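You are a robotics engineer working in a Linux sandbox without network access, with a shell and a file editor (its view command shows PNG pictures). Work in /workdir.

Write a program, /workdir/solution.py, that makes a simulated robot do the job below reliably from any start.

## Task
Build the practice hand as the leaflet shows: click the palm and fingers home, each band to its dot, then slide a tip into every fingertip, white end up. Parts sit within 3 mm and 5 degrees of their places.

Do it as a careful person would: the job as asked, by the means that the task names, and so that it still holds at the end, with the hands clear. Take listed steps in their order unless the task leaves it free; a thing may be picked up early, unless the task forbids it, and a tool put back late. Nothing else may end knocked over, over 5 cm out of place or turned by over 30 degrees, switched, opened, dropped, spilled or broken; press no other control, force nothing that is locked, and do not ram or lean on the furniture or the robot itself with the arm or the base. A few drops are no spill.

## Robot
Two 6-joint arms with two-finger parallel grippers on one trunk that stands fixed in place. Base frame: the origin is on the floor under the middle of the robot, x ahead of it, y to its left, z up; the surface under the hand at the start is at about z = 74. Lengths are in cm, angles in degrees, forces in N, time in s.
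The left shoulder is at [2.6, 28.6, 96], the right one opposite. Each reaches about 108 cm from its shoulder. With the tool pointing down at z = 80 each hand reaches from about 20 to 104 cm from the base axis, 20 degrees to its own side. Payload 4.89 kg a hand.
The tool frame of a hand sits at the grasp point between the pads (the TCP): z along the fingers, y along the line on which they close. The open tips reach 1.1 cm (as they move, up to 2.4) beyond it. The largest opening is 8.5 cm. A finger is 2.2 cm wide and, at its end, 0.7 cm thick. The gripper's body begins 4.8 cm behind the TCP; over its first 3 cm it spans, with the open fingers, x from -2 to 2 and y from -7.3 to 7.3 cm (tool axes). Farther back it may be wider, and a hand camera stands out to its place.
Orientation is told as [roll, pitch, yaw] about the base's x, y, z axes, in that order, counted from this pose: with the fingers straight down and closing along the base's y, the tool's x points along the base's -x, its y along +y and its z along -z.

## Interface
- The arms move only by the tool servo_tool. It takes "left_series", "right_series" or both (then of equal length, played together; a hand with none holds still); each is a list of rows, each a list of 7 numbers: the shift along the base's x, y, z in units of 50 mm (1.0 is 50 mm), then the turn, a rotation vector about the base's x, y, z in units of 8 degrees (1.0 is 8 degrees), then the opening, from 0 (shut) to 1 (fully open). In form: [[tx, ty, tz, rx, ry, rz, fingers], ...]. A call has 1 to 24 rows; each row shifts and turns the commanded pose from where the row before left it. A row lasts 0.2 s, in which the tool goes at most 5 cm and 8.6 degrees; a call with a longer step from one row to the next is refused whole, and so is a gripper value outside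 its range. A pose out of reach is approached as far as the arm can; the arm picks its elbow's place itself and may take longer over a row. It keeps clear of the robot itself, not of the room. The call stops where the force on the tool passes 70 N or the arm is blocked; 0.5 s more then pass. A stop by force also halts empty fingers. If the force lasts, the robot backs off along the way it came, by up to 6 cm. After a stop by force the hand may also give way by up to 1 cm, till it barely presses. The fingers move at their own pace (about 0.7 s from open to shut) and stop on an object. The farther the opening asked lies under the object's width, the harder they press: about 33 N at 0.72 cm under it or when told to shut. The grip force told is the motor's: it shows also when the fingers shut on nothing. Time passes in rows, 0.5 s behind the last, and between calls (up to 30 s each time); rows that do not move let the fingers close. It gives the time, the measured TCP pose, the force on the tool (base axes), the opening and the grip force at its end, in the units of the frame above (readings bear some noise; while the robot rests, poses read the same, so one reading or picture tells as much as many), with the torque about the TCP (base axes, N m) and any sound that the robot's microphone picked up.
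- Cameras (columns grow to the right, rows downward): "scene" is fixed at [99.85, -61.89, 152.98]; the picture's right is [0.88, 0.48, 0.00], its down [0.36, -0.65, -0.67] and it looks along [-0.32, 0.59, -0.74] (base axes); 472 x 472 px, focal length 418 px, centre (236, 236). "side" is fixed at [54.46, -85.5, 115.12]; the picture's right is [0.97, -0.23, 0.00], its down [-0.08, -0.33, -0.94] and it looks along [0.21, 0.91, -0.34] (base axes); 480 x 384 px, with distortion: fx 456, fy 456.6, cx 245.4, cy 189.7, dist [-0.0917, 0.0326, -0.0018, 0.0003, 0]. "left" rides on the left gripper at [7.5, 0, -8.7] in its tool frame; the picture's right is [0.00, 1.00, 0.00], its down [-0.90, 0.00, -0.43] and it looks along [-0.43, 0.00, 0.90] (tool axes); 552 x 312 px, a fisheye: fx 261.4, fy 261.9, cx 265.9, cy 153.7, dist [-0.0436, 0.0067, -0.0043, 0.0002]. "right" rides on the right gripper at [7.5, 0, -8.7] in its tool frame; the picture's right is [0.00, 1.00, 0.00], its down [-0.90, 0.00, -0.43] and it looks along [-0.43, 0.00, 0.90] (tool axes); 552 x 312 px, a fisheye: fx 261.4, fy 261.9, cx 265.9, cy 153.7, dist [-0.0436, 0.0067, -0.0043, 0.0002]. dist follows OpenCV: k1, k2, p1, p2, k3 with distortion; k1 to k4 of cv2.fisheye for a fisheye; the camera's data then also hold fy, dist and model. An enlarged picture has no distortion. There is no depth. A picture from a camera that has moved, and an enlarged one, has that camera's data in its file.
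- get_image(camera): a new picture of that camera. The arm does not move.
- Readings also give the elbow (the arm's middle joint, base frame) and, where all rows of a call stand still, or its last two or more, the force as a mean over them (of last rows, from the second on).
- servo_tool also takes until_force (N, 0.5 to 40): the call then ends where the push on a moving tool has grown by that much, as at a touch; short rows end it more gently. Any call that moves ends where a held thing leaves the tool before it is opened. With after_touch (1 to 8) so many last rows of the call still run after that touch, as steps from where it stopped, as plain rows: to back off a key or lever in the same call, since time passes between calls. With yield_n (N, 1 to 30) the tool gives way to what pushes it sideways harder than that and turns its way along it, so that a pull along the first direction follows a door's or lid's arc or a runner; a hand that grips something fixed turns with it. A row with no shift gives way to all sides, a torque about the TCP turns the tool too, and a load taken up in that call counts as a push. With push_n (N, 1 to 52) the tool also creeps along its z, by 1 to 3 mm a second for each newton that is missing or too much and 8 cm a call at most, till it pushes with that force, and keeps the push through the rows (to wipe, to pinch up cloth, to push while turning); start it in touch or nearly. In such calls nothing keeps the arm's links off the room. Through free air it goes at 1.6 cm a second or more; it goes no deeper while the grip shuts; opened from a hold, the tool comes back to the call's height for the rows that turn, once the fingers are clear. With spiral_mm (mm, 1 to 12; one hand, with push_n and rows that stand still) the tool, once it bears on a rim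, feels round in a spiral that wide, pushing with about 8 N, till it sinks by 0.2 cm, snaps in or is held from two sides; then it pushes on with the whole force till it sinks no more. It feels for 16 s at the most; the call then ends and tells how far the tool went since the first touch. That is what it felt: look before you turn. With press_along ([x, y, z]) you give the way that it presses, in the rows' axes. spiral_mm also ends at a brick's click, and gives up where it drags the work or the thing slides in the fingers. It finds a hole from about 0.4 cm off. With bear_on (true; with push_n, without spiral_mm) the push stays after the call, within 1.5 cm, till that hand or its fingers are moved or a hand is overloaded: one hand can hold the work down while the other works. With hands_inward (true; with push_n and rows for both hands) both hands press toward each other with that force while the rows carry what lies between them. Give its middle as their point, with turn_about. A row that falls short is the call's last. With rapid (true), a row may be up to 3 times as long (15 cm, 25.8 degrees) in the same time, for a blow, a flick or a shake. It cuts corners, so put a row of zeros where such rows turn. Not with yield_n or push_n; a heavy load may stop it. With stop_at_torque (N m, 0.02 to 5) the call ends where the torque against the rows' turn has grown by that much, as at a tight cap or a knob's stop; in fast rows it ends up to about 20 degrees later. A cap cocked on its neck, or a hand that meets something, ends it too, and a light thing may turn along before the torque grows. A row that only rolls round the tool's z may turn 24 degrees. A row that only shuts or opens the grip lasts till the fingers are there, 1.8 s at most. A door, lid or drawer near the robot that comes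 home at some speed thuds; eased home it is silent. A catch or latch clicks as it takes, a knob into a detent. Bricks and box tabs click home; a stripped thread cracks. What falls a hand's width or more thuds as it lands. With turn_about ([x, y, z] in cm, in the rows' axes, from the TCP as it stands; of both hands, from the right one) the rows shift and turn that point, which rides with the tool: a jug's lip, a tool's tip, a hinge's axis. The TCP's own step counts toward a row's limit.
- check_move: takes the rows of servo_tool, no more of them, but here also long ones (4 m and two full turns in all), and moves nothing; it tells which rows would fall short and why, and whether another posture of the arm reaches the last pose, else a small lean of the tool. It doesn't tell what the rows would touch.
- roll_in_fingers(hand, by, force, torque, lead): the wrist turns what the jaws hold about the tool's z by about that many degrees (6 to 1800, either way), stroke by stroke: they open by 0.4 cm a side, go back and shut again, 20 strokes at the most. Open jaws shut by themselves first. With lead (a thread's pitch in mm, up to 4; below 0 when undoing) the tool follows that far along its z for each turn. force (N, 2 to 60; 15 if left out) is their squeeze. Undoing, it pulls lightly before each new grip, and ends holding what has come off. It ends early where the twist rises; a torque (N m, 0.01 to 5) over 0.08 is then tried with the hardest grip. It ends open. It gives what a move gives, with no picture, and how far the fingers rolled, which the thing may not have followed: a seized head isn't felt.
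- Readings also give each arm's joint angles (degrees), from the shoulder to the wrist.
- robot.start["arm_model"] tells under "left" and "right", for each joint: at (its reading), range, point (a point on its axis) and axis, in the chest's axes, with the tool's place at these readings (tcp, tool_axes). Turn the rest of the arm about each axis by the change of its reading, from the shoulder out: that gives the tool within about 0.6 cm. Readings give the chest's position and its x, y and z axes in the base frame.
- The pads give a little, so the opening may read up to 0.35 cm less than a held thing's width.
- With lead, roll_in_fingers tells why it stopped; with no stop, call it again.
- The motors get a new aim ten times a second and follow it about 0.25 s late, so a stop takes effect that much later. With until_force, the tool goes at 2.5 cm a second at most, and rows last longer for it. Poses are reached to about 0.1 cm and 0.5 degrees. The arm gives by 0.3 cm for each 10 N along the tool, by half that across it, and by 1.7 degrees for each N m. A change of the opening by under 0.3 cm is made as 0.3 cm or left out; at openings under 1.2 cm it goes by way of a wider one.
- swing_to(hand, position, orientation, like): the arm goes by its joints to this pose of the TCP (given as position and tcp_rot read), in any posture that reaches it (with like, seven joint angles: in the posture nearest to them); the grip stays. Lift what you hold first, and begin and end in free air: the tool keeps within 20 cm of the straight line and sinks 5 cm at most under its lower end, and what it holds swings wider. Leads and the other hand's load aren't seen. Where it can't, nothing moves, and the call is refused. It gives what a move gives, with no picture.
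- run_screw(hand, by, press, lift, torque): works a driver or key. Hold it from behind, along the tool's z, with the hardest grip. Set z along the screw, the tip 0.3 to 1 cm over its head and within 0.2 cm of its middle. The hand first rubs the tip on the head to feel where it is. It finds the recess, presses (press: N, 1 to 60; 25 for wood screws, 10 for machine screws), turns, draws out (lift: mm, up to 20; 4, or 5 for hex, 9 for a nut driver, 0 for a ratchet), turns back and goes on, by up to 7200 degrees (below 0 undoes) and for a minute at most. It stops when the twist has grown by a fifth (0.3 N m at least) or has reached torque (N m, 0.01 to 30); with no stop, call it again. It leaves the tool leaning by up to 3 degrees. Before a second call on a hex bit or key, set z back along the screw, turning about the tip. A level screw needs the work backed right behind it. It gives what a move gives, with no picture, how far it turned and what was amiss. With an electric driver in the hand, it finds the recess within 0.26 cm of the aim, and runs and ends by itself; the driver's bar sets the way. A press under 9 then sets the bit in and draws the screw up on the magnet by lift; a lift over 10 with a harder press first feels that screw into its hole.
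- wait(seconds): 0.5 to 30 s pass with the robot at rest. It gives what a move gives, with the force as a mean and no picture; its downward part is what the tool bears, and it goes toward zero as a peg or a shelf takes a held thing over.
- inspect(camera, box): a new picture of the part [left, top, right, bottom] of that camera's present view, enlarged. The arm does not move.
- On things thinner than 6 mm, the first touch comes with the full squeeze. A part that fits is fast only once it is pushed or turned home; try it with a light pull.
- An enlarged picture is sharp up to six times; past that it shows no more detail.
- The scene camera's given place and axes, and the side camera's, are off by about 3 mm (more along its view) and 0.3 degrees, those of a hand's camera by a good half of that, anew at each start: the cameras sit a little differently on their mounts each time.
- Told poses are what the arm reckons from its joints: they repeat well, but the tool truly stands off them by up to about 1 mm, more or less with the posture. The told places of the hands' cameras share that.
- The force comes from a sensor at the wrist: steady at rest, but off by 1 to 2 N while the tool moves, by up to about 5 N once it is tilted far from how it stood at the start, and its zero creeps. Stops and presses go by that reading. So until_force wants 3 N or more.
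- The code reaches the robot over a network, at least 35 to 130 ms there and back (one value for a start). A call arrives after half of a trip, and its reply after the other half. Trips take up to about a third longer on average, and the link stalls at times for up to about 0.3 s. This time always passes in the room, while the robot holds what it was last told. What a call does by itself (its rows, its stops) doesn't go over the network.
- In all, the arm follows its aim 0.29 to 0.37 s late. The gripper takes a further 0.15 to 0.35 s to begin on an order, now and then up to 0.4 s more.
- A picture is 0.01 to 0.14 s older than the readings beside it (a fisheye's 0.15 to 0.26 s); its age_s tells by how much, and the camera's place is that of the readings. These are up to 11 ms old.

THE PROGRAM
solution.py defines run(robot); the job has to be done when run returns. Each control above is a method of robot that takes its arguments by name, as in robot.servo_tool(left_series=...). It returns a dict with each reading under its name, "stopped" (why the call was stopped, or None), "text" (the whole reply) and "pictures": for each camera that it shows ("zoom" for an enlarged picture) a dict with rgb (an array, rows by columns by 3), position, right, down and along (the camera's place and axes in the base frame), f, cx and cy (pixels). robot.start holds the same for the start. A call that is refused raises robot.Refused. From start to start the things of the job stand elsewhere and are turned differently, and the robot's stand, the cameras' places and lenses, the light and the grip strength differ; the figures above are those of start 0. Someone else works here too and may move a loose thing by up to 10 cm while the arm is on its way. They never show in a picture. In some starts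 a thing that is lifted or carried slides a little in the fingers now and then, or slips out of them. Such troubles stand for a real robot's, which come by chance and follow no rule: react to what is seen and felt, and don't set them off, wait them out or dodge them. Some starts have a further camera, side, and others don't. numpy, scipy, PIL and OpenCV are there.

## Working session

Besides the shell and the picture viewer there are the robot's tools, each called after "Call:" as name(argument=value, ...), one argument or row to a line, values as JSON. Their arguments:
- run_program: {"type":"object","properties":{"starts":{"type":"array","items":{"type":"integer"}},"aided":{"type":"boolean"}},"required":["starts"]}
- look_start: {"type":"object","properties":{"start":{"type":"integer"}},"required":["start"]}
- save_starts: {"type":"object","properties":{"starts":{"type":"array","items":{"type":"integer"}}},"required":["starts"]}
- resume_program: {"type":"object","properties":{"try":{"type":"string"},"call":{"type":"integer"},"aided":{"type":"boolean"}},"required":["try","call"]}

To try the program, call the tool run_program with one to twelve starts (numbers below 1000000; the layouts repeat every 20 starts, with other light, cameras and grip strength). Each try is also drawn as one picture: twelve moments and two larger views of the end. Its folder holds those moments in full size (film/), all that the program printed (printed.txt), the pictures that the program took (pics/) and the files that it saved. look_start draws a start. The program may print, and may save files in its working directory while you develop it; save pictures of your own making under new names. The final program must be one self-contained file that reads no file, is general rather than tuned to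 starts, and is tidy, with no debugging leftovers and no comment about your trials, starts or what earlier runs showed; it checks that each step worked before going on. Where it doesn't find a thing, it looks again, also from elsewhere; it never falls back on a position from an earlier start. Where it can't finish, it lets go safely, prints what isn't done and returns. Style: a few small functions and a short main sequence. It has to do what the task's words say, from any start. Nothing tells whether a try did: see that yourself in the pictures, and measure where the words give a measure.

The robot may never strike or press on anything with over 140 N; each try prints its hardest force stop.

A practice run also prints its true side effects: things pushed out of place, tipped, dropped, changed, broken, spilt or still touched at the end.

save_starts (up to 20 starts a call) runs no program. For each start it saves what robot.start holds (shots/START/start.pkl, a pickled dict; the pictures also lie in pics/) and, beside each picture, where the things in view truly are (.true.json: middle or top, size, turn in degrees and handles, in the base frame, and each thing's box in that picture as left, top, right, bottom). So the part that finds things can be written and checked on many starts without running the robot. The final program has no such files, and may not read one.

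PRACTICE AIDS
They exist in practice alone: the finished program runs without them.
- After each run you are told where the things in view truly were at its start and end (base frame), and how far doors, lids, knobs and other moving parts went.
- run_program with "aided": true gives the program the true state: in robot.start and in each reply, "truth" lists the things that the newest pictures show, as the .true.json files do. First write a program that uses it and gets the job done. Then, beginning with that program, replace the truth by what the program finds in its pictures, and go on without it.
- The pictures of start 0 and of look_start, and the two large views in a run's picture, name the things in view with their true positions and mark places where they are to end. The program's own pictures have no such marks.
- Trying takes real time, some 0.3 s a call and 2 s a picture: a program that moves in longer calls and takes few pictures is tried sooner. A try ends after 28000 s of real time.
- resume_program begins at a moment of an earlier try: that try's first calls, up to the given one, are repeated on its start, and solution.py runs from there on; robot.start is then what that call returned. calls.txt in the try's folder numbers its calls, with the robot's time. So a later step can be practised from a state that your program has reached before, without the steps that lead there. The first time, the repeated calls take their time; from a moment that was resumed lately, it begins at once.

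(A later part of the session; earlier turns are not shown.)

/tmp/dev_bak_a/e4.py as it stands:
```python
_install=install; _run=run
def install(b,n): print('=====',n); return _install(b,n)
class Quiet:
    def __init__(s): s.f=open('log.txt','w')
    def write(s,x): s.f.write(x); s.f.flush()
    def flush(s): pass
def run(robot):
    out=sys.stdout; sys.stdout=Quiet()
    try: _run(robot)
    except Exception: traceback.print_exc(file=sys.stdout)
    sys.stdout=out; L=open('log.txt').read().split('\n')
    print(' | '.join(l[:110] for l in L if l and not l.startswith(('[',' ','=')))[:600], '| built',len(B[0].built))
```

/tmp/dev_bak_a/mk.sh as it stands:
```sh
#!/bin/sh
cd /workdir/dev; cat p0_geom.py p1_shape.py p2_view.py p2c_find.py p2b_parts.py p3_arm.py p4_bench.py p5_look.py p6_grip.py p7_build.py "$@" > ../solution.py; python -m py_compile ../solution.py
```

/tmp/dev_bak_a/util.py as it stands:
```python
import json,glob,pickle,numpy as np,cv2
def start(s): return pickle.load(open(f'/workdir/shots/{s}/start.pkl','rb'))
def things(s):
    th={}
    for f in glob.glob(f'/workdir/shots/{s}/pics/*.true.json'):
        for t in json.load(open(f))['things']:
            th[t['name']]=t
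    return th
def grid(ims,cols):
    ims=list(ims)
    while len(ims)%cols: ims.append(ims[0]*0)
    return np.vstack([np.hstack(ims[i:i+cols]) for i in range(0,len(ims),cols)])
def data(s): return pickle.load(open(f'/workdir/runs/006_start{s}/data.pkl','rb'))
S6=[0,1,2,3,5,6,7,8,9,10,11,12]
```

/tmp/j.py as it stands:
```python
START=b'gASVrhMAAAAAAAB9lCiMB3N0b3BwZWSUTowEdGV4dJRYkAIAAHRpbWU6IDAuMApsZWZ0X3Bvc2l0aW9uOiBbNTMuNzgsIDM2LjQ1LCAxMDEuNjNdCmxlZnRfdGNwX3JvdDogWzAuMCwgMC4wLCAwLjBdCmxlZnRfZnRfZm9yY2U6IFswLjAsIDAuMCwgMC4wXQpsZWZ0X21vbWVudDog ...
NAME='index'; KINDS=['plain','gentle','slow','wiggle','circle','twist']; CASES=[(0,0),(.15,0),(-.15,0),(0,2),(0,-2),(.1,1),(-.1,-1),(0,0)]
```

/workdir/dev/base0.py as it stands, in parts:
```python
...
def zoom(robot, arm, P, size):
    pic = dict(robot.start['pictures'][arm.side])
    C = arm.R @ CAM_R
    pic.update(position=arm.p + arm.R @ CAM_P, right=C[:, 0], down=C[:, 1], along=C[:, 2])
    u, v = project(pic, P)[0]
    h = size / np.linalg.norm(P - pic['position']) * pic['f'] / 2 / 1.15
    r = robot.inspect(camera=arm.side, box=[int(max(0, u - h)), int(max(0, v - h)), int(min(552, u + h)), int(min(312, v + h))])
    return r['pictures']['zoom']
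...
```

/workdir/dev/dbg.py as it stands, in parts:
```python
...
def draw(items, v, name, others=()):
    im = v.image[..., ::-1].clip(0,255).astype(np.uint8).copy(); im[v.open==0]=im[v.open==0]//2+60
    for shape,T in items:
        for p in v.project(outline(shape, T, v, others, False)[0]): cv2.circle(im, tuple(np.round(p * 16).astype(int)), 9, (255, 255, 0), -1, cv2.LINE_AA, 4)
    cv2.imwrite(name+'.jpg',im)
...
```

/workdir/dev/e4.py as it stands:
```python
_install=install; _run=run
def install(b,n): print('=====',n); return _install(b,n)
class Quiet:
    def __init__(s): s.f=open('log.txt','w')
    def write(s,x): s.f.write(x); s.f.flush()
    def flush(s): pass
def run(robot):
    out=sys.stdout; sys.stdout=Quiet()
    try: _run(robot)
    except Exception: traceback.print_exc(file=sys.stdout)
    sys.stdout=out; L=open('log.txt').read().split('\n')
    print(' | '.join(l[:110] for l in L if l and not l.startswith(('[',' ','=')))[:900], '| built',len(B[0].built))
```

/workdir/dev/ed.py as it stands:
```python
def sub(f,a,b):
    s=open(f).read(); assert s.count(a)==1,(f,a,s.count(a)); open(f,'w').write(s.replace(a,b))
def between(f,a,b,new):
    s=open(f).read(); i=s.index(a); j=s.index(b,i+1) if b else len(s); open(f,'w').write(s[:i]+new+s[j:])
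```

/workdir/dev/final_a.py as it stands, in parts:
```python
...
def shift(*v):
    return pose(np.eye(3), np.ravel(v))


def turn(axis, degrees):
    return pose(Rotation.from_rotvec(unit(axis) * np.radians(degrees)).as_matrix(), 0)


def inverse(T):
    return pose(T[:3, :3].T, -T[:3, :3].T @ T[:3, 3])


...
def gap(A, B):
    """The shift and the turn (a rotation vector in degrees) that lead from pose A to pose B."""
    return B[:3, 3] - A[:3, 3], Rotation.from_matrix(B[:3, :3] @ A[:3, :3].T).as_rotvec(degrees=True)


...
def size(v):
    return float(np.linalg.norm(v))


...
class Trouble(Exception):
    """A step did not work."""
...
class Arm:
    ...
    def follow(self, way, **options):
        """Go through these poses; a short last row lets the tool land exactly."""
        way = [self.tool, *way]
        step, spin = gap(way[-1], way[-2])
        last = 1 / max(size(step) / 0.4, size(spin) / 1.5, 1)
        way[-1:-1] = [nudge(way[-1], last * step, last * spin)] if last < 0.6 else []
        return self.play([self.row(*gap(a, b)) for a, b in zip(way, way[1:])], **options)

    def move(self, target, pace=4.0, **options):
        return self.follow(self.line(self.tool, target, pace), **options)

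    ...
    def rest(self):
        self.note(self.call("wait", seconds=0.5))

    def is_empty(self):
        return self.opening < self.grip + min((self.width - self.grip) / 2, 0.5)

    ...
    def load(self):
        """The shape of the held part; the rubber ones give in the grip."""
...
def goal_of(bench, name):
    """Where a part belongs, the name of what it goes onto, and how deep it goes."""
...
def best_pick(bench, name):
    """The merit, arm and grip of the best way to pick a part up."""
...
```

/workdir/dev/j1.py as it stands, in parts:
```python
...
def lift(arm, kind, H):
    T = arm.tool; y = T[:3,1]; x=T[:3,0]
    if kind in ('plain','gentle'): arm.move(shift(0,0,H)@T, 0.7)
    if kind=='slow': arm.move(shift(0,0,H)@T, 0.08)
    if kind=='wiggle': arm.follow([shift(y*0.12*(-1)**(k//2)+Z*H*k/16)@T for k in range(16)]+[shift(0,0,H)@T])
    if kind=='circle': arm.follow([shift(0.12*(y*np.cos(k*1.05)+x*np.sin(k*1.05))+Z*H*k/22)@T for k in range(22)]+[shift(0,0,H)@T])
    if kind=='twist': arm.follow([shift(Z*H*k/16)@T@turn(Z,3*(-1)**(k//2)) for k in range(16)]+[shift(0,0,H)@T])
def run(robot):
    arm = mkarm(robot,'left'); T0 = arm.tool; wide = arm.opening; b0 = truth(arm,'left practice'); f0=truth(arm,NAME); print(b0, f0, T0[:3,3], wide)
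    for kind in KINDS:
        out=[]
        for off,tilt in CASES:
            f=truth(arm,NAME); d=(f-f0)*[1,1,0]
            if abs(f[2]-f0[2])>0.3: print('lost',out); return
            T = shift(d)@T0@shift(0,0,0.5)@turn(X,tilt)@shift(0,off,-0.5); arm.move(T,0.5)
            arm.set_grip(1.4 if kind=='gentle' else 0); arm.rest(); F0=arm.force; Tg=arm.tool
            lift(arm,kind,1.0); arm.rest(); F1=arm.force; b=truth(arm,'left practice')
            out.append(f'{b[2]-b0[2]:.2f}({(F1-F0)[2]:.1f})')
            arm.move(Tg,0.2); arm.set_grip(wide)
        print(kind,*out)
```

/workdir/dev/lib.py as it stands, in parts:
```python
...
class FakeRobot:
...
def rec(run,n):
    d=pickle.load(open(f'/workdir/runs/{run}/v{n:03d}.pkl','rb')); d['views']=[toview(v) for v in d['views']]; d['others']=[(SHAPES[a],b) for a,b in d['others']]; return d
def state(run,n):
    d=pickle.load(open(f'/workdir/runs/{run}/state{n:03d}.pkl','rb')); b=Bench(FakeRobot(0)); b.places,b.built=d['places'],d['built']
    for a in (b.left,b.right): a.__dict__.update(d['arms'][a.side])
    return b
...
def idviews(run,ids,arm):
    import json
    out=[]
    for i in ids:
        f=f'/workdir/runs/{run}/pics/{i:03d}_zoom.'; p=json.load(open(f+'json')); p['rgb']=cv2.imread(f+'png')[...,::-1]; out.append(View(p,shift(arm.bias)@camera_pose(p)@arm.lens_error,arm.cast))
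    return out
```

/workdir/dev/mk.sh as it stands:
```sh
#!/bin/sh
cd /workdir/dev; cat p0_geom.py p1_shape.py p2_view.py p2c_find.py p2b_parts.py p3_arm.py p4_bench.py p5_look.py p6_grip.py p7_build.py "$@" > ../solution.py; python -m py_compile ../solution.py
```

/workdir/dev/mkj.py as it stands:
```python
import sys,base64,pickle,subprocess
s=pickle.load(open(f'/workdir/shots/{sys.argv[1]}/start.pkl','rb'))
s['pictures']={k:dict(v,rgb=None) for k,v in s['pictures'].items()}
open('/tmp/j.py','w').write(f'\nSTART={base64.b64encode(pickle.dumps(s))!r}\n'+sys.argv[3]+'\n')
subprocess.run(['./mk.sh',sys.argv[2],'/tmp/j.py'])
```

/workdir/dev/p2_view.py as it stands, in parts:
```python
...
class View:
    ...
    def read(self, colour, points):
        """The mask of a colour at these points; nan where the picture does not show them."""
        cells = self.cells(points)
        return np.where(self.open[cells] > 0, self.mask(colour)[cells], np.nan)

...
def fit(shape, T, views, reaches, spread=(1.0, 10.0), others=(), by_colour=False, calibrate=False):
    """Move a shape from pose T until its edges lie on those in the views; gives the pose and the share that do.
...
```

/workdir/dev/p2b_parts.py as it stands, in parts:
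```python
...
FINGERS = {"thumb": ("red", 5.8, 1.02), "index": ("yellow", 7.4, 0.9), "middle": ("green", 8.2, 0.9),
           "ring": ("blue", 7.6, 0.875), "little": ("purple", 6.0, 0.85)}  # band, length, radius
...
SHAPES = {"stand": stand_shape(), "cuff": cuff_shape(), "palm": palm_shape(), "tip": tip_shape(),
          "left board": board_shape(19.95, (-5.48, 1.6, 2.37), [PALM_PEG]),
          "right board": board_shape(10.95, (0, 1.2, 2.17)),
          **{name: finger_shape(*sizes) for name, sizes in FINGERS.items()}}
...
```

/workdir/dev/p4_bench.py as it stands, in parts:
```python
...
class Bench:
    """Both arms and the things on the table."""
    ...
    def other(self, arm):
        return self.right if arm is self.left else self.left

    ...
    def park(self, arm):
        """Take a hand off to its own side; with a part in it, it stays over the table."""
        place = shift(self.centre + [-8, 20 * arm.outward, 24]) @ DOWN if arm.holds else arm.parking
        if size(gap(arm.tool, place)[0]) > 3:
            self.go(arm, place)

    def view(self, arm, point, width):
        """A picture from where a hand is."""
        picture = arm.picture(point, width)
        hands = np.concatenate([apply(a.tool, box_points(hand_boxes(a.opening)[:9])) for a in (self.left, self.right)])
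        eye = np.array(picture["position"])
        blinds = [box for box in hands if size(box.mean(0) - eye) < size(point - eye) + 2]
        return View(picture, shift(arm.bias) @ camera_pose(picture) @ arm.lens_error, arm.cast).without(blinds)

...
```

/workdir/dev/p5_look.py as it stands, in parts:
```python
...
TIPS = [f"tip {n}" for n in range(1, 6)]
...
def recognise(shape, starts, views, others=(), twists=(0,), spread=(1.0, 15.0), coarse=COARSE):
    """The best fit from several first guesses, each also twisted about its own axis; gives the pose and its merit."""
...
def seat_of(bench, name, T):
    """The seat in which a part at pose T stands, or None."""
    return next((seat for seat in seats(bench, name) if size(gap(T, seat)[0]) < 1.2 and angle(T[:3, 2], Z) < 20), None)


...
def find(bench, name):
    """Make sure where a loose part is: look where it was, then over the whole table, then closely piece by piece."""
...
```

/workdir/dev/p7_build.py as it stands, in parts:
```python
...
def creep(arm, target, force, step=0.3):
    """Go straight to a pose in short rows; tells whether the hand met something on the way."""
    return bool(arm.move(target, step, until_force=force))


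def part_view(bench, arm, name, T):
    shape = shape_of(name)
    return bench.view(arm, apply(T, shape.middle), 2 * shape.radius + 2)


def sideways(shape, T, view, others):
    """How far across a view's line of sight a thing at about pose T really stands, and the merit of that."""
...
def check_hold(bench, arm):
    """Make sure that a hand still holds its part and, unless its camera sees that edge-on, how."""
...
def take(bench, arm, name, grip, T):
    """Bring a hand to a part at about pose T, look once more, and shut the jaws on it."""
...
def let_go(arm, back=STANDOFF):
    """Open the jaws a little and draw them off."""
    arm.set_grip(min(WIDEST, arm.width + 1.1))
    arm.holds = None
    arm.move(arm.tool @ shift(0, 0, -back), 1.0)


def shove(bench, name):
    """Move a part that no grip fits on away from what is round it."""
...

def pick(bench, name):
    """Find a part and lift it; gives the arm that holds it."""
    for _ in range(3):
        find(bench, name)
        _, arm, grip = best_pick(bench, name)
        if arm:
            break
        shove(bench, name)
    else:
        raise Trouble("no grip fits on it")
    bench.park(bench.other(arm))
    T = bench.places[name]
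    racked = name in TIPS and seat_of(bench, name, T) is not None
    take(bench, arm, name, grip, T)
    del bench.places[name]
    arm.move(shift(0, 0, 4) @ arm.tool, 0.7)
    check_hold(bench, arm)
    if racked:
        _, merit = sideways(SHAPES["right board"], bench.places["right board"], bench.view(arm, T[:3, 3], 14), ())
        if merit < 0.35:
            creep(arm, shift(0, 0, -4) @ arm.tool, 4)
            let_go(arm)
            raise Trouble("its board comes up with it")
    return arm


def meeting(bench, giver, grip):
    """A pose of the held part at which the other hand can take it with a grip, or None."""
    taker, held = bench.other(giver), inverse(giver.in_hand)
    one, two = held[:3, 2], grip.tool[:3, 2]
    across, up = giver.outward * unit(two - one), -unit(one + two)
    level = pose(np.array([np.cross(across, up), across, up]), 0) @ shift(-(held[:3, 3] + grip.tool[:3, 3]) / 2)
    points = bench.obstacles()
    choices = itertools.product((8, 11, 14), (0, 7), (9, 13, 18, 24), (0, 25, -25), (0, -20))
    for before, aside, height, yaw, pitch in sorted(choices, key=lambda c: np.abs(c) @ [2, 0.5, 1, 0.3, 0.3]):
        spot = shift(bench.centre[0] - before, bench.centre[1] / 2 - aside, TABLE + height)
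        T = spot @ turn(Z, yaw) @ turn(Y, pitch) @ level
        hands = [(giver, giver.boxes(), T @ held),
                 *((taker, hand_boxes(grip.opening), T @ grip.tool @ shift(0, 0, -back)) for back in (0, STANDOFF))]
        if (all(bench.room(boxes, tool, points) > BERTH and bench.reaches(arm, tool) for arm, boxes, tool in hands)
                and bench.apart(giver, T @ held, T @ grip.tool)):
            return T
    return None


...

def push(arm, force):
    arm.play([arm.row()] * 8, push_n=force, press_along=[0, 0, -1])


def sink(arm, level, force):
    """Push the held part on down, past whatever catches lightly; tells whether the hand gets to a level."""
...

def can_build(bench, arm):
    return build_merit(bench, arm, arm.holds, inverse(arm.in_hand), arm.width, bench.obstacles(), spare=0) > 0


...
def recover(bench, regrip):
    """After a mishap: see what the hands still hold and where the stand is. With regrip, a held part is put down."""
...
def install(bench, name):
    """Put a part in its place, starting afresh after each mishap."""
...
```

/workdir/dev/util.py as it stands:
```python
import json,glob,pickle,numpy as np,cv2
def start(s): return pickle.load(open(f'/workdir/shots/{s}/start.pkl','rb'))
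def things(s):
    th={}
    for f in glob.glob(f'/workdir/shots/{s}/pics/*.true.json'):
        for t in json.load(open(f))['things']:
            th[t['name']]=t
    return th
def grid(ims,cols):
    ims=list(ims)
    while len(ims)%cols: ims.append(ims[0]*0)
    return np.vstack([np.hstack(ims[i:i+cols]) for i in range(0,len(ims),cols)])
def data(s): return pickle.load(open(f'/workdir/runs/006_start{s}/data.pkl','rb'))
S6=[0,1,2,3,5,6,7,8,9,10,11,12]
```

Call:
resume_program(
  try="036_start163",
  call=211,
  aided=true,
)

```text
start 163: the program crashed; ended at 457 s after 2 calls; force stops 0; side effects: none; picture: runs/038_start163/film.png
truly, at the start (base frame, cm): hand stand middle [73.3, 14.0, 77.1], turned -90.0 degrees; gold wrist cuff middle [89.8, 59.6, 75.1], turned -89.0 degrees; long french tip middle [66.3, -4.4, 77.0], turned -111.0 degrees; long french tip middle [64.6, -9.1, 77.0], turned -111.0 degrees; long french tip middle [62.9, -13.8, 77.0], turned -111.0 degrees; long french tip middle [61.1, -18.5, 77.0], turned -111.0 degrees; long french tip middle [59.2, -23.1, 77.0], turned -111.0 degrees; practice palm middle [72.2, 36.2, 79.7], turned -40.0 degrees; practice thumb middle [59.5, 55.7, 75.8], turned 66.0 degrees; index finger middle [63.8, 33.2, 79.4], turned -90.0 degrees; middle finger middle [63.8, 38.2, 79.8], turned -90.0 degrees; ring finger middle [63.8, 53.2, 79.5], turned -90.0 degrees; little finger middle [63.8, 43.2, 78.7], turned -90.0 degrees; left practice hand parts board middle [69.3, 43.2, 75.3], turned -90.0 degrees; right practice hand parts board middle [62.8, -13.8, 75.1], turned -111.0 degrees
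truly, at the end (base frame, cm): hand stand middle [73.3, 14.0, 77.1], turned -90.0 degrees; gold wrist cuff middle [73.3, 14.0, 76.7], turned -90.0 degrees; long french tip middle [66.3, -4.4, 77.0], turned -111.0 degrees; long french tip middle [64.6, -9.1, 77.0], turned -111.0 degrees; long french tip middle [62.9, -13.8, 77.0], turned -111.0 degrees; long french tip middle [61.1, -18.5, 77.0], turned -111.0 degrees; long french tip middle [59.2, -23.1, 77.0], turned -111.0 degrees; practice palm middle [73.3, 15.3, 82.7], turned -90.0 degrees; practice thumb middle [73.3, 19.8, 85.2], turned -90.0 degrees; index finger middle [63.8, 33.2, 79.4], turned -90.0 degrees; middle finger middle [63.8, 38.2, 79.8], turned -90.0 degrees; ring finger middle [63.8, 53.2, 79.5], turned -90.0 degrees; little finger middle [63.8, 43.2, 78.7], turned -90.0 degrees; left practice hand parts board middle [69.3, 43.2, 75.3], turned -90.0 degrees; right practice hand parts board middle [62.8, -13.8, 75.1], turned -111.0 degrees
Traceback (most recent call last):
  File "solution.py", line 1687, in run
    arm = mkarm(robot,'left'); T0 = arm.tool; wide = arm.opening; b0 = truth(arm,'left practice'); f0=truth(arm,NAME); print(b0, f0, T0[:3,3], wide)
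                                                                       ~~~~~^^^^^^^^^^^^^^^^^^^^^
  File "solution.py", line 1678, in truth
    return np.array(next(t for t in r['truth'] if name in t['name'])['middle'])
                    ~~~~~~~~~~~~~~~~~~~~~~~~~~~~~~~~~~~~~~~~~~~~~~~~^^^^^^^^^^
KeyError: 'middle'
```

```bash
cd /workdir/dev && head -c 700 ../shots/163/pics/000_scene.true.json | tr -d ' \n'
```

```text
{"time_s":0.0,"things":[{"name":"handstand","centre":[73.3,14.0,77.1],"size":[12.2,12.2,6.2],"yaw":-90.0,"tilt":0,"foot_top_z":[74.0,80.2],"box":[248,250,294,292]},{"name":"goldwristcuff","centre":[89.8,59.6,75.1],"size":[5.9,4.5,2.2],"yaw":-89.0,"tilt":0,"foot_top_z":[74.0,76.2],"box":[363,165,380,183]},{"name":"longfrenchtip","centre":[66.3,-4.4,77.0],"size":[1.1,0.2,4.0],"yaw":-111.0,"tilt":2,"foot_top_z":[75.0,79.0]},{"name":"longfrenchtip","centre":[64.6,-9.1,77.0],"size":[1.1,0.2,4.0],"yaw":-111.0,"tilt":2,"foot_top_z":[75.0,79.0]},{"name":"longfrenchtip","centre":[62.9,-13.8,77.0],"size":[
```

```bash
cd /workdir/dev && sed -i "s/\['middle'\]/['centre']/; s/{b\[2\]-b0\[2\]:.2f}/{b[2]-b0[2]:.1f}/" j1.py && python mkj.py 163 j1.py "NAME='index'; KINDS=['plain','gentle','slow','wiggle','circle','twist']; CASES=[(0,0),(.15,0),(-.15,0),(0,2),(0,-2),(.1,1),(-.1,-1),(0,0)]"
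```

```text
(no output)
```

Call:
resume_program(
  try="036_start163",
  call=211,
  aided=true,
)

```text
start 163: the program ran to its end; ended at 1040 s after 435 calls; force stops 0; side effects: none; picture: runs/039_start163/film.png
truly, at the start (base frame, cm): hand stand middle [73.3, 14.0, 77.1], turned -90.0 degrees; gold wrist cuff middle [89.8, 59.6, 75.1], turned -89.0 degrees; long french tip middle [66.3, -4.4, 77.0], turned -111.0 degrees; long french tip middle [64.6, -9.1, 77.0], turned -111.0 degrees; long french tip middle [62.9, -13.8, 77.0], turned -111.0 degrees; long french tip middle [61.1, -18.5, 77.0], turned -111.0 degrees; long french tip middle [59.2, -23.1, 77.0], turned -111.0 degrees; practice palm middle [72.2, 36.2, 79.7], turned -40.0 degrees; practice thumb middle [59.5, 55.7, 75.8], turned 66.0 degrees; index finger middle [63.8, 33.2, 79.4], turned -90.0 degrees; middle finger middle [63.8, 38.2, 79.8], turned -90.0 degrees; ring finger middle [63.8, 53.2, 79.5], turned -90.0 degrees; little finger middle [63.8, 43.2, 78.7], turned -90.0 degrees; left practice hand parts board middle [69.3, 43.2, 75.3], turned -90.0 degrees; right practice hand parts board middle [62.8, -13.8, 75.1], turned -111.0 degrees
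truly, at the end (base frame, cm): hand stand middle [73.3, 14.0, 77.1], turned -90.0 degrees; gold wrist cuff middle [73.3, 14.0, 76.7], turned -90.0 degrees; long french tip middle [66.3, -4.4, 77.0], turned -111.0 degrees; long french tip middle [64.6, -9.1, 77.0], turned -111.0 degrees; long french tip middle [62.9, -13.8, 77.0], turned -111.0 degrees; long french tip middle [61.1, -18.5, 77.0], turned -111.0 degrees; long french tip middle [59.2, -23.1, 77.0], turned -111.0 degrees; practice palm middle [73.3, 15.3, 82.7], turned -90.0 degrees; practice thumb middle [73.3, 19.8, 85.2], turned -90.0 degrees; index finger middle [68.5, 32.9, 79.4], turned -86.0 degrees; middle finger middle [67.7, 37.9, 79.8], turned -81.0 degrees; ring finger middle [65.3, 52.6, 79.5], turned -81.0 degrees; little finger middle [66.9, 42.8, 78.7], turned -81.0 degrees; left practice hand parts board middle [72.3, 43.7, 75.3], turned -81.0 degrees; right practice hand parts board middle [62.8, -13.8, 75.1], turned -111.0 degrees
[69.3 43.2 75.3] [63.8 33.2 79.4] [63.86 33.21 82.82] 3.16
plain 0.0(-1.4) 0.0(-2.0) 0.0(-0.5) 0.5(-6.2) 0.0(-1.3) 0.0(-2.0) 0.0(-1.9) 0.0(-2.2)
gentle 0.0(-1.3) 0.0(-1.5) 0.0(-0.2) 0.0(-0.9) 0.0(-2.8) 0.0(-1.7) 0.0(-0.5) 0.0(-1.3)
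slow 0.0(-3.1) 0.0(-1.2) 0.0(-1.2) 0.0(-1.4) 0.0(-1.6) 0.0(-2.7) 0.0(-1.0) 0.0(-1.0)
wiggle 0.0(-1.6) 0.0(-1.1) 0.0(-0.1) 0.0(-2.0) 0.0(-1.3) 0.0(-1.6) 0.0(-1.8) 0.0(-1.8)
circle 0.0(-2.0) 0.0(-1.2) 0.0(-0.8) 0.0(-0.5) 0.0(-1.1) 0.0(-0.8) 0.0(-2.7) 0.0(-1.7)
twist 0.0(-2.0) 0.0(-2.0) 0.0(-1.2) 0.0(-1.9) 0.0(-1.6) 0.0(-1.2) 0.0(-1.4) 0.0(-1.1)
```

```bash
cd /workdir/dev && python - <<'E'
from ed import *
sub('j1.py',"if kind=='slow':","if kind.endswith('slow'):")
sub('j1.py',"1.4 if kind=='gentle' else 0","1.4 if kind.startswith('gentle') else 0")
sub('j1.py',"    if kind=='twist'","    if kind=='rock': arm.follow([shift(Z*H*k/16)@T@shift(0,0,7)@turn(X,2*(-1)**(k//2))@shift(0,0,-7) for k in range(16)]+[shift(0,0,H)@T])\n    if kind=='twist'")
E
python mkj.py 163 j1.py "NAME='index'; KINDS=['plain','gentle','slow','gentleslow','wiggle','circle','plain']; CASES=[(0,2),(0,-2),(0,3),(0,-3),(0.1,2),(-0.1,-2),(-.1,2),(.1,-2),(0,4),(0,-4)]"
```

```text
(no output)
```

Call:
resume_program(
  try="036_start163",
  call=211,
  aided=true,
)

```text
start 163: the program ran to its end; ended at 1318 s after 633 calls; force stops 0; side effects: none; picture: runs/040_start163/film.png
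truly, at the start (base frame, cm): hand stand middle [73.3, 14.0, 77.1], turned -90.0 degrees; gold wrist cuff middle [89.8, 59.6, 75.1], turned -89.0 degrees; long french tip middle [66.3, -4.4, 77.0], turned -111.0 degrees; long french tip middle [64.6, -9.1, 77.0], turned -111.0 degrees; long french tip middle [62.9, -13.8, 77.0], turned -111.0 degrees; long french tip middle [61.1, -18.5, 77.0], turned -111.0 degrees; long french tip middle [59.2, -23.1, 77.0], turned -111.0 degrees; practice palm middle [72.2, 36.2, 79.7], turned -40.0 degrees; practice thumb middle [59.5, 55.7, 75.8], turned 66.0 degrees; index finger middle [63.8, 33.2, 79.4], turned -90.0 degrees; middle finger middle [63.8, 38.2, 79.8], turned -90.0 degrees; ring finger middle [63.8, 53.2, 79.5], turned -90.0 degrees; little finger middle [63.8, 43.2, 78.7], turned -90.0 degrees; left practice hand parts board middle [69.3, 43.2, 75.3], turned -90.0 degrees; right practice hand parts board middle [62.8, -13.8, 75.1], turned -111.0 degrees
truly, at the end (base frame, cm): hand stand middle [73.3, 14.0, 77.1], turned -90.0 degrees; gold wrist cuff middle [73.3, 14.0, 76.7], turned -90.0 degrees; long french tip middle [66.3, -4.4, 77.0], turned -111.0 degrees; long french tip middle [64.6, -9.1, 77.0], turned -111.0 degrees; long french tip middle [62.9, -13.8, 77.0], turned -111.0 degrees; long french tip middle [61.1, -18.5, 77.0], turned -111.0 degrees; long french tip middle [59.2, -23.1, 77.0], turned -111.0 degrees; practice palm middle [73.3, 15.3, 82.7], turned -90.0 degrees; practice thumb middle [73.3, 19.8, 85.2], turned -90.0 degrees; index finger middle [72.2, 33.1, 79.4], turned -82.0 degrees; middle finger middle [71.0, 38.0, 79.8], turned -76.0 degrees; ring finger middle [67.3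, 52.4, 79.5], turned -75.0 degrees; little finger middle [69.7, 42.8, 78.7], turned -76.0 degrees; left practice hand parts board middle [75.0, 44.1, 75.3], turned -76.0 degrees; right practice hand parts board middle [62.8, -13.8, 75.1], turned -111.0 degrees; practice hand leaflet middle [109.3, 6.3, 87.3], turned -108.0 degrees
[69.3 43.2 75.3] [63.8 33.2 79.4] [63.86 33.21 82.82] 3.16
plain 0.0(-1.1) 0.0(-2.5) 0.0(-1.1) 0.0(-1.4) 0.0(-0.8) 0.0(-2.1) 0.0(-1.4) 0.0(-1.3) 0.0(-0.9) 0.0(-1.4)
gentle 0.0(-0.9) 0.0(-1.7) 0.0(-0.7) 0.0(-0.9) 0.0(-1.3) 0.0(-1.5) 0.0(-0.4) 0.0(-1.3) 0.0(-0.5) 0.0(-0.4)
slow 0.0(-1.9) 0.0(-2.5) 0.0(-1.9) 0.0(-1.4) 0.0(-1.1) 0.0(-1.5) 0.0(-0.9) 0.0(-0.9) 0.0(-2.2) 0.0(-1.2)
gentleslow 0.0(-0.4) 0.0(-1.2) 0.0(-0.6) 0.0(-1.5) 0.0(-1.4) 0.0(-1.6) 0.0(-0.5) 0.0(-0.9) 0.0(-0.6) 0.0(-1.3)
wiggle 0.0(-0.6) 0.0(-1.7) 0.0(-1.5) 0.0(-1.5) 0.0(-2.4) 0.0(-1.9) 0.0(-2.7) 0.0(-1.2) 0.0(-0.7) 0.0(-0.6)
circle 0.0(-1.5) 0.0(-1.5) 0.0(-1.8) 0.0(-1.2) 0.0(-1.5) 0.0(-1.2) 0.0(-0.9) 0.0(-0.3) 0.0(-1.6) 0.0(-1.0)
plain 0.0(-1.0) 0.0(-2.0) 0.0(-1.6) 0.0(-2.9) 0.0(-2.2) 0.0(-1.8) 0.0(-1.8) 0.0(-0.9) 0.0(-0.7) 0.0(-2.0)
```

```bash
cd /workdir/dev && cat > t_x.py <<'E'
from lib import *
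import glob,re
R=[]
for f in sorted(glob.glob('/workdir/runs/03[25]_*/log.txt')):
    run=f.split('/')[-2]
    for l in open(f):
        if re.match(r'\[\d+\] pick/check_hold/sideways',l):
            d=rec(run,int(l[1:l.index(']')]))
            if d['name'] not in FINGERS or d['T'][2,2]<0.9 or d['name']=='thumb': continue
            bs=[T for s,T in d['others'] if s is SHAPES['left board']]
            if not bs: print('no board',run); continue
            oth=[(s,T) for s,T in d['others'] if s is not SHAPES['left board']]+[(SHAPES[d['name']],d['T'])]
            R.append((run,d['name'],*[sideways(SHAPES['left board'],bs[0],d['views'][0],o)[1] for o in ((),oth)]))
print(len(R)); print(np.sort([r[2] for r in R])[:14].round(2), np.median([r[2] for r in R])); print(np.sort([r[3] for r in R])[:14].round(2), np.median([r[3] for r in R]))
print(sorted(R,key=lambda r:r[3])[:4])
b=Bench(FakeRobot(0))
for run,i,c in [('036_start163',252,(69.3,43.2)),('036_start168',350,(69.3,28.2))]:
    v=idviews(run,[i],b.left)[0]
    print([round(sideways(SHAPES['left board'],shift(c[0]+dx,c[1]+dy,73.95),v,())[1],2) for dx in (-.15,0,.15) for dy in (-.15,0,.15)])
E
OMP_NUM_THREADS=1 python t_x.py
```

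```text
no board 035_start122
80
[0.19 0.26 0.3  0.64 0.76 0.77 0.78 0.79 0.8  0.8  0.8  0.8  0.82 0.82] 0.8671807504240813
[0.19 0.23 0.31 0.67 0.76 0.78 0.79 0.82 0.83 0.84 0.84 0.85 0.86 0.87] 0.9054805260460049
[('035_start122', 'little', 0.1937640171942521, 0.18664447585834196), ('035_start122', 'middle', 0.2643755970457141, 0.2309616898233825), ('035_start122', 'index', 0.2977069126659994, 0.30528838427663746), ('035_start122', 'ring', np.float64(0.6398216675948649), np.float64(0.6668421552581403))]
[0.28, 0.3, 0.3, 0.28, 0.3, 0.3, 0.29, 0.28, 0.29]
[0.24, 0.23, 0.23, 0.24, 0.26, 0.23, 0.25, 0.27, 0.27]
```

```bash
cd /workdir/dev && cat > t_x.py <<'E'
from lib import *
import glob,re
def rests(shape,T,v):
    sp=(1,1,0.05,0.1,0.1,4)
    starts=[fit(shape,T@shift(x,y,0),[v],(0.5,0.35),sp)[0] for x,y in [(0,0),(.6,0),(-.6,0),(0,.6),(0,-.6)]]+[T]
    U,m=recognise(shape,starts,[v],spread=sp,coarse=())
    return m, size(gap(T,U)[0])
R=[]
for f in sorted(glob.glob('/workdir/runs/035_*/log.txt')):
    run=f.split('/')[-2]
    for l in open(f):
        if re.match(r'\[\d+\] pick/(check_hold/)?sideways',l):
            d=rec(run,int(l[1:l.index(']')]))
            if d['name']=='right board': R.append((run,'tip',*rests(SHAPES['right board'],d['starts'][0],d['views'][0]),d['merit'])); continue
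            if d['name'] not in FINGERS or d['T'][2,2]<0.9 or d['name']=='thumb': continue
            bs=[T for s,T in d['others'] if s is SHAPES['left board']]
            if bs: R.append((run,d['name'],*rests(SHAPES['left board'],bs[0],d['views'][0]),0))
for k in (0,1):
    Q=sorted([r for r in R if (r[1]=='tip')==k],key=lambda r:r[2]); print(len(Q),np.array([r[2:] for r in Q[:8]]).round(2).tolist(),np.median([r[2] for r in Q]),[r[0] for r in Q[:4]])
b=Bench(FakeRobot(0))
for run,i,c in [('036_start163',252,(69.3,43.2)),('036_start168',350,(69.3,28.2))]:
    v=idviews(run,[i],b.left)[0]
    print(np.round([rests(SHAPES['left board'],shift(c[0]+dx,c[1]+dy,73.95),v) for dx in (-.15,.15) for dy in (-.15,.15)],2).tolist())
E
OMP_NUM_THREADS=1 python t_x.py
```

```text
48 [[0.71, 0.58, 0.0], [0.73, 0.49, 0.0], [0.76, 0.1, 0.0], [0.8, 0.07, 0.0], [0.8, 0.2, 0.0], [0.81, 0.08, 0.0], [0.81, 0.42, 0.0], [0.83, 0.07, 0.0]] 0.8709450246421201 ['035_start152', '035_start122', '035_start152', '035_start146']
60 [[0.85, 0.11, 0.82], [0.88, 0.28, 0.61], [0.88, 0.61, 0.86], [0.88, 0.12, 0.79], [0.88, 0.12, 0.67], [0.89, 0.61, 0.84], [0.89, 0.63, 0.9], [0.9, 0.26, 0.87]] 0.9377363481453558 ['035_start158', '035_start145', '035_start158', '035_start158']
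[[0.33, 0.79], [0.31, 0.16], [0.32, 0.58], [0.32, 0.58]]
[[0.3, 0.51], [0.3, 0.47], [0.28, 0.31], [0.28, 0.31]]
```

```bash
cd /workdir/dev && python - <<'E'
s=open('t_x.py').read()
s=s[:s.index('R=[]')]+'''
import json
b=Bench(FakeRobot(0))
for run,c,yaw in [('036_start162',(49.64,-18.93),-20.6),('036_start167',(64.0,-18.8),-1)]:
    L=[l.split() for l in open(f'/workdir/runs/{run}/calls.txt')]
    fs=sorted(glob.glob(f'/workdir/runs/{run}/pics/*_zoom.json'),key=lambda f:int(f.split('/')[-1].split('_')[0]))
    I=[i for i,l in enumerate(L) if 'inspect' in l]; out=[]
    for f,i in zip(fs,I):
        p=json.load(open(f))['position']
        if float(L[i][1])>600 and p[2]<95 and p[1]<0 and L[i-1][3]=='wait' and L[i-2][3].startswith('servo') and float(L[i-2][1])-float(L[i-3][1])<2.6 and float(L[i-3][1])-float(L[i-4][1])<2.4:
            v=idviews(run,[int(f[-13:-10])],b.right)[0]; T=shift(*c,73.9)@turn(Z,yaw)
            out.append((f[-13:-10],round(float(sideways(SHAPES['right board'],T,v,())[1]),2),np.round(rests(SHAPES['right board'],T,v),2).tolist()))
    print(out)
'''
open('t_x.py','w').write(s)
E
OMP_NUM_THREADS=1 python t_x.py
```

```text
[('450', 0.94, [0.94, 0.33]), ('489', 0.59, [0.73, 0.33]), ('526', 0.59, [0.74, 0.31]), ('563', 0.11, [0.74, 0.54]), ('603', 0.11, [0.74, 0.56]), ('652', 0.13, [0.89, 0.72])]
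[('429', 0.8, [0.87, 0.58]), ('467', 0.56, [0.76, 0.71]), ('505', 0.62, [0.79, 0.34]), ('542', 0.7, [0.77, 0.64]), ('579', 0.21, [0.93, 0.7]), ('620', 0.17, [0.93, 0.67])]
```

```bash
cd /workdir/dev && ls -d ../runs/*start87; grep -l "comes up" ../runs/*/log.txt; grep -B4 "comes up" ../runs/03[34]_*/log.txt | cut -c1-170 | head -20
```

```text
../runs/027_start87
../runs/033_start87
../runs/032_start100/log.txt
../runs/032_start101/log.txt
../runs/032_start104/log.txt
../runs/032_start111/log.txt
../runs/032_start113/log.txt
../runs/032_start115/log.txt
```

```bash
cd /workdir/dev && grep -h -B3 "comes up" ../runs/032_start100/log.txt | cut -c1-150 | head -8; cat ../runs/027_start87/printed.txt | cut -c1-500; cat ../runs/033_start87/printed.txt | cut -c1-600; grep -n "pick/check_hold\|pick/sideways\|=====\|^tip" ../runs/027_start87/log.txt | tail -22 | cut -c1-120
```

```text
  t818 pick/take right 2 {} went [0. 0. 0.] at [ 79.37 -38.84  80.01] F [-0.3 -0.6  0.9] open 0.21 31.8 
  weight tip 1 [-0.1 -0.3  2.1]
  t825 pick/creep right 14 {'until_force': 4} went [ 0.04 -0.02 -4.01] at [ 79.4  -38.87  80.  ] F [-0.4 -0.5  0.6] open 0.21 31.1 
tip 1: its board comes up with it
--
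  t975 pick/take right 2 {} went [0.01 0.   0.  ] at [ 79.16 -29.46  80.1 ] F [ 0.7 -1.6  0.6] open 0.21 32.0 
  weight tip 2 [-0.6  0.1  1.2]
  t982 pick/creep right 14 {'until_force': 4} went [-0.02  0.04 -3.91] at [ 79.14 -29.43  80.16] F [ 0.8 -0.8  1.3] open 0.21 31.6 
DROP ring [66. 31. 95.] | DROP ring [65. 23. 84.] | DROP little [67.  5. 96.] | DROP tip 1 [ 67.  12. 100.] | tip 5: it is not to be seen | tip 5: the stand is not to be seen+++++++ | FAIL tip 5 213 | built 12
tool [63.4  -9.21 83.94] | w 10 (array([ 0.22, -0.01,  0.02]), 0.25032445369941636) | w 14 (array([ 0.22, -0.01,  0.02]), 0.17108160716454532) | w 20 (array([ 0.21, -0.03,  0.02]), 0.20335014352291234) | built 9
119:===== ring
124:[83] pick/check_hold/sideways merit 0.76 moved [ 0.01  0.08 -0.15] [-0.  0.  0.] [1.12]
133:[87] pick/check_hold/sideways merit 0.74 moved [-0.03  0.03 -0.05] [-0.  0. -0.] [1.12]
148:[94] pick/check_hold/sideways merit 0.69 moved [-0.03  0.05 -0.1 ] [ 0. -0. -0.] [1.22]
171:===== little
176:[113] pick/check_hold/sideways merit 0.71 moved [ 0.07  0.08 -0.16] [0. 0. 0.] [1.12]
190:[119] pick/check_hold/sideways merit 0.64 moved [ 0.01 -0.04 -0.06] [-0. -0.  0.] [1.15]
213:===== tip 4
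232:===== tip 2
251:===== tip 1
259:tip 1: the right hand did not get to its place (dropped)
279:===== tip 3
300:===== tip 5
305:tip 5: it is not to be seen
308:tip 5: the stand is not to be seen
311:tip 5: the stand is not to be seen
314:tip 5: the stand is not to be seen
317:tip 5: the stand is not to be seen
320:tip 5: the stand is not to be seen
323:tip 5: the stand is not to be seen
326:tip 5: the stand is not to be seen
329:tip 5: the stand is not to be seen
```

```bash
cd /workdir/dev && ls ../runs/033_start87/pics | tail -8; ls ../runs/027_start87/*.pkl | grep state | head -8; python - <<'E'
s=open('t_x.py').read()
s=s[:s.index('import json')]+'''
import glob
b=state('027_start87',int(sorted(glob.glob('/workdir/runs/027_start87/state*'))[1][-7:-4]))
ids=[int(f.split('/')[-1].split('_')[0]) for f in sorted(glob.glob('/workdir/runs/033_start87/pics/*zoom.png'))][-3:]
T=b.places['right board']; ims=[]
for v in idviews('033_start87',ids,b.right):
    print(sideways(SHAPES['right board'],T,v,())[1],rests(SHAPES['right board'],T,v)); ims.append(cv2.resize(draw([(SHAPES['right board'],T)],v),(330,330)))
cv2.imwrite('/workdir/v/a.jpg',np.hstack(ims))
'''
open('t_x.py','w').write(s)
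E
OMP_NUM_THREADS=1 python t_x.py
```

```text
790_right.json
790_right.png
792_zoom.json
792_zoom.png
793_zoom.json
793_zoom.png
794_zoom.json
794_zoom.png
../runs/027_start87/state083.pkl
../runs/027_start87/state087.pkl
../runs/027_start87/state113.pkl
../runs/027_start87/state164.pkl
../runs/027_start87/state197.pkl
../runs/027_start87/state199.pkl
../runs/027_start87/state201.pkl
../runs/027_start87/state203.pkl
0.2484011469107458 (0.2619687810079616, 0.6766007901408067)
0.1852430557698526 (0.24292941259611117, 0.20833161995300825)
0.19613174214509246 (0.27578344976030444, 0.19730130664868403)
```

View /workdir/v/a.jpg

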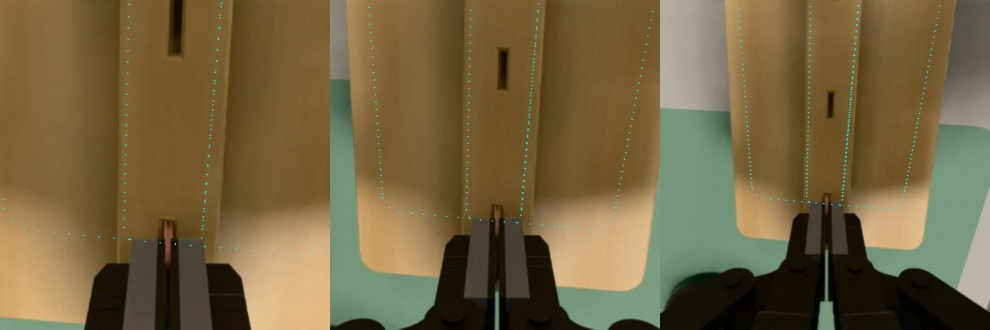

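```bash
cd /workdir/dev && python - <<'E'
from ed import *
f='p7_build.py'
between(f,'def pick(','def meeting','''def lies_flat(shape, T, view):
    """Whether a view shows a board on the table at pose T, or crept a little from there."""
    spread, creeps = (1, 1, 0.05, 0.1, 0.1, 4), [(0, 0), (0.6, 0), (-0.6, 0), (0, 0.6), (0, -0.6)]
    starts = [T, *(fit(shape, T @ shift(x, y, 0), [view], (0.5, 0.35), spread)[0] for x, y in creeps)]
    return recognise(shape, starts, [view], spread=spread, coarse=())[1] > 0.5


def lift(bench, arm, seat):
    """Raise a part that has just been gripped. One that wedges in its seat is set back, board and all."""
    low, board = arm.tool, "right board" if arm.holds in TIPS else "left board"
    arm.move(shift(0, 0, 4) @ low, 0.7)
    arm.rest()
    if seat is None or arm.is_empty() or lies_flat(SHAPES[board], bench.places[board], bench.view(arm, seat[:3, 3], 14)):
        return check_hold(bench, arm)
    creep(arm, low, 4)
    if arm.tool[2, 3] > low[2, 3] + 0.35:
        sink(arm, low[2, 3], 5)
    let_go(arm)
    raise Trouble("its board comes up with it")


def pick(bench, name):
    """Find a part and lift it; gives the arm that holds it."""
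    for _ in range(3):
        find(bench, name)
        _, arm, grip = best_pick(bench, name)
        if arm:
            break
        shove(bench, name)
    else:
        raise Trouble("no grip fits on it")
    bench.park(bench.other(arm))
    take(bench, arm, name, grip, bench.places[name])
    lift(bench, arm, seat_of(bench, name, bench.places.pop(name)))
    return arm


''')
s=open(f).read()
i,j=s.index('def push('),s.index('def can_build'); blk=s[i:j]; s=s[:i]+s[j:]
k=s.index('def part_view'); s=s[:k]+blk+s[k:]
open(f,'w').write(s)
E
cat > j2.py <<'E'

import base64
def _run(robot):
    s = pickle.loads(base64.b64decode(START)); s['pictures']={k:dict(v,rgb=np.zeros((312,552,3),np.uint8)) for k,v in s['pictures'].items()}
    class R: start = s
    b=Bench(R)
    for a in (b.left,b.right): a.robot=robot; a.rest(); a.grip=a.opening
    b.places['stand']=shift(*STAND,74); b.places['left board']=shift(*BOARD,73.95)
    for n in BUILT: b.places[n]=goal_of(b,n)[0]; b.built[n]=goal_of(b,n)[1]
    seat=b.places['left board']@shift(-5.48,SLOT,2.4)
    a=b.left; a.grip=0; a.holds=NAME; a.in_hand=inverse(a.tool)@seat; a.width=1.75
    try: lift(b,a,seat); print('no jam')
    except Trouble as t:
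        print(t); recover(b,False); install(b,NAME)
E
sed -i "s/\['.\/mk.sh',sys.argv\[2\],'\/tmp\/j.py'\]/['.\/mk.sh',*sys.argv[2].split(),'\/tmp\/j.py']/" mkj.py
python mkj.py 163 "dbg.py e4.py j2.py" "NAME='index'; STAND=(73.3,14); BOARD=(69.3,43.2); SLOT=-10; BUILT=['cuff','palm','thumb']"
```

```text
(no output)
```

Call:
resume_program(
  try="036_start163",
  call=212,
)

```text
start 163: the program ran to its end; ended at 612 s after 83 calls; force stops 0; side effects: none; picture: runs/041_start163/film.png
truly, at the start (base frame, cm): hand stand middle [73.3, 14.0, 77.1], turned -90.0 degrees; gold wrist cuff middle [89.8, 59.6, 75.1], turned -89.0 degrees; long french tip middle [66.3, -4.4, 77.0], turned -111.0 degrees; long french tip middle [64.6, -9.1, 77.0], turned -111.0 degrees; long french tip middle [62.9, -13.8, 77.0], turned -111.0 degrees; long french tip middle [61.1, -18.5, 77.0], turned -111.0 degrees; long french tip middle [59.2, -23.1, 77.0], turned -111.0 degrees; practice palm middle [72.2, 36.2, 79.7], turned -40.0 degrees; practice thumb middle [59.5, 55.7, 75.8], turned 66.0 degrees; index finger middle [63.8, 33.2, 79.4], turned -90.0 degrees; middle finger middle [63.8, 38.2, 79.8], turned -90.0 degrees; ring finger middle [63.8, 53.2, 79.5], turned -90.0 degrees; little finger middle [63.8, 43.2, 78.7], turned -90.0 degrees; left practice hand parts board middle [69.3, 43.2, 75.3], turned -90.0 degrees; right practice hand parts board middle [62.8, -13.8, 75.1], turned -111.0 degrees
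truly, at the end (base frame, cm): hand stand middle [73.3, 14.0, 77.1], turned -90.0 degrees; gold wrist cuff middle [73.3, 14.0, 76.7], turned -90.0 degrees; long french tip middle [66.3, -4.4, 77.0], turned -111.0 degrees; long french tip middle [64.6, -9.1, 77.0], turned -111.0 degrees; long french tip middle [62.9, -13.8, 77.0], turned -111.0 degrees; long french tip middle [61.1, -18.5, 77.0], turned -111.0 degrees; long french tip middle [59.2, -23.1, 77.0], turned -111.0 degrees; practice palm middle [73.3, 15.3, 82.7], turned -90.0 degrees; practice thumb middle [73.3, 19.8, 85.2], turned -90.0 degrees; index finger middle [73.3, 17.3, 90.6], turned -89.0 degrees; middle finger middle [64.0, 37.8, 79.8], turned -89.0 degrees; ring finger middle [63.8, 52.9, 79.5], turned -89.0 degrees; little finger middle [63.9, 42.9, 78.7], turned -89.0 degrees; left practice hand parts board middle [69.5, 42.9, 75.3], turned -89.0 degrees; right practice hand parts board middle [62.8, -13.8, 75.1], turned -111.0 degrees; practice hand leaflet middle [109.3, 6.3, 87.3], turned -108.0 degrees
its board comes up with it | built 4
```

```bash
cd /workdir/dev && grep -A5 "lift\|creep" ../runs/041_start163/log.txt | head -8 | cut -c1-200; python mkj.py 168 "dbg.py e4.py j2.py" "NAME='ring'; STAND=(73.3,-1); BOARD=(69.3,28.2); SLOT=10; BUILT=['cuff','palm','thumb','index','middle']"
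```

```text
  t466 creep left 14 {'until_force': 4} went [-0.01  0.03 -2.63] at [63.89 33.24 84.25] F [0.1 0.2 1.1] open 1.16 45.0 stopped in row 11 (left hand): FORCE's line, as far along as the tool got
  t469 push left 8 {'push_n': 5, 'press_along': [0, 0, -1]} went [0.02 0.   0.  ] at [63.91 33.24 84.25] F [-0.9  0.3  4.9] open 1.16 45.1 
its board comes up with it
[2] recover/follow_stand merit 0.65 moved [-0.06 -0.03 -0.01] [-0.   -0.   -0.43] []
===== index
[3] pick/examine merit 0.77 moved [0.06 0.06 0.04] [0.29 1.33 0.27] []
--
  t538 pick/take/creep left 12 {'until_force': 5} went [ 0.06  0.14 -3.51] at [53.8  32.56 76.89] F [ 0.   0.5 -0.7] open 3.23 0.1 
```

Call:
resume_program(
  try="036_start168",
  call=304,
)

```text
start 168: the program ran to its end; ended at 700 s after 65 calls; force stops 0; side effects: none; picture: runs/042_start168/film.png
truly, at the start (base frame, cm): hand stand middle [73.3, -1.0, 77.1], turned -90.0 degrees; gold wrist cuff middle [80.0, 43.6, 75.1], turned 171.0 degrees; long french tip middle [73.8, -20.6, 77.0], turned -111.0 degrees; long french tip middle [72.0, -25.3, 77.0], turned -111.0 degrees; long french tip middle [70.4, -30.0, 77.0], turned -111.0 degrees; long french tip middle [68.6, -34.7, 77.0], turned -111.0 degrees; long french tip middle [66.7, -39.3, 77.0], turned -111.0 degrees; practice palm middle [80.0, 21.2, 76.4], turned 122.0 degrees; practice thumb middle [57.1, 14.7, 75.0], turned 58.0 degrees; index finger middle [63.8, 18.2, 79.4], turned -90.0 degrees; middle finger middle [63.8, 23.2, 79.8], turned -90.0 degrees; ring finger middle [63.8, 38.2, 79.5], turned -90.0 degrees; little finger middle [63.8, 28.2, 78.7], turned -90.0 degrees; left practice hand parts board middle [69.3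, 28.2, 75.3], turned -90.0 degrees; right practice hand parts board middle [70.3, -30.0, 75.1], turned -111.0 degrees
truly, at the end (base frame, cm): hand stand middle [73.3, -1.0, 77.1], turned -90.0 degrees; gold wrist cuff middle [73.3, -1.0, 76.7], turned -90.0 degrees; long french tip middle [73.8, -20.6, 77.0], turned -111.0 degrees; long french tip middle [72.0, -25.3, 77.0], turned -111.0 degrees; long french tip middle [70.4, -30.0, 77.0], turned -111.0 degrees; long french tip middle [68.6, -34.7, 77.0], turned -111.0 degrees; long french tip middle [66.7, -39.3, 77.0], turned -111.0 degrees; practice palm middle [73.3, 0.3, 82.7], turned -90.0 degrees; practice thumb middle [73.3, 4.8, 85.2], turned -90.0 degrees; index finger middle [73.3, 2.3, 90.6], turned -90.0 degrees; middle finger middle [73.3, 0.1, 91.0], turned -89.0 degrees; ring finger middle [73.3, -2.1, 90.7], turned -92.0 degrees; little finger middle [63.9, 28.5, 78.7], turned -90.0 degrees; right practice hand parts board middle [70.3, -30.0, 75.1], turned -111.0 degrees; practice hand leaflet middle [107.6, -10.6, 87.3], turned -92.0 degrees; left practice hand parts board middle [69.4, 28.5, 75.3], turned -91.0 degrees
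its board comes up with it | built 6
```

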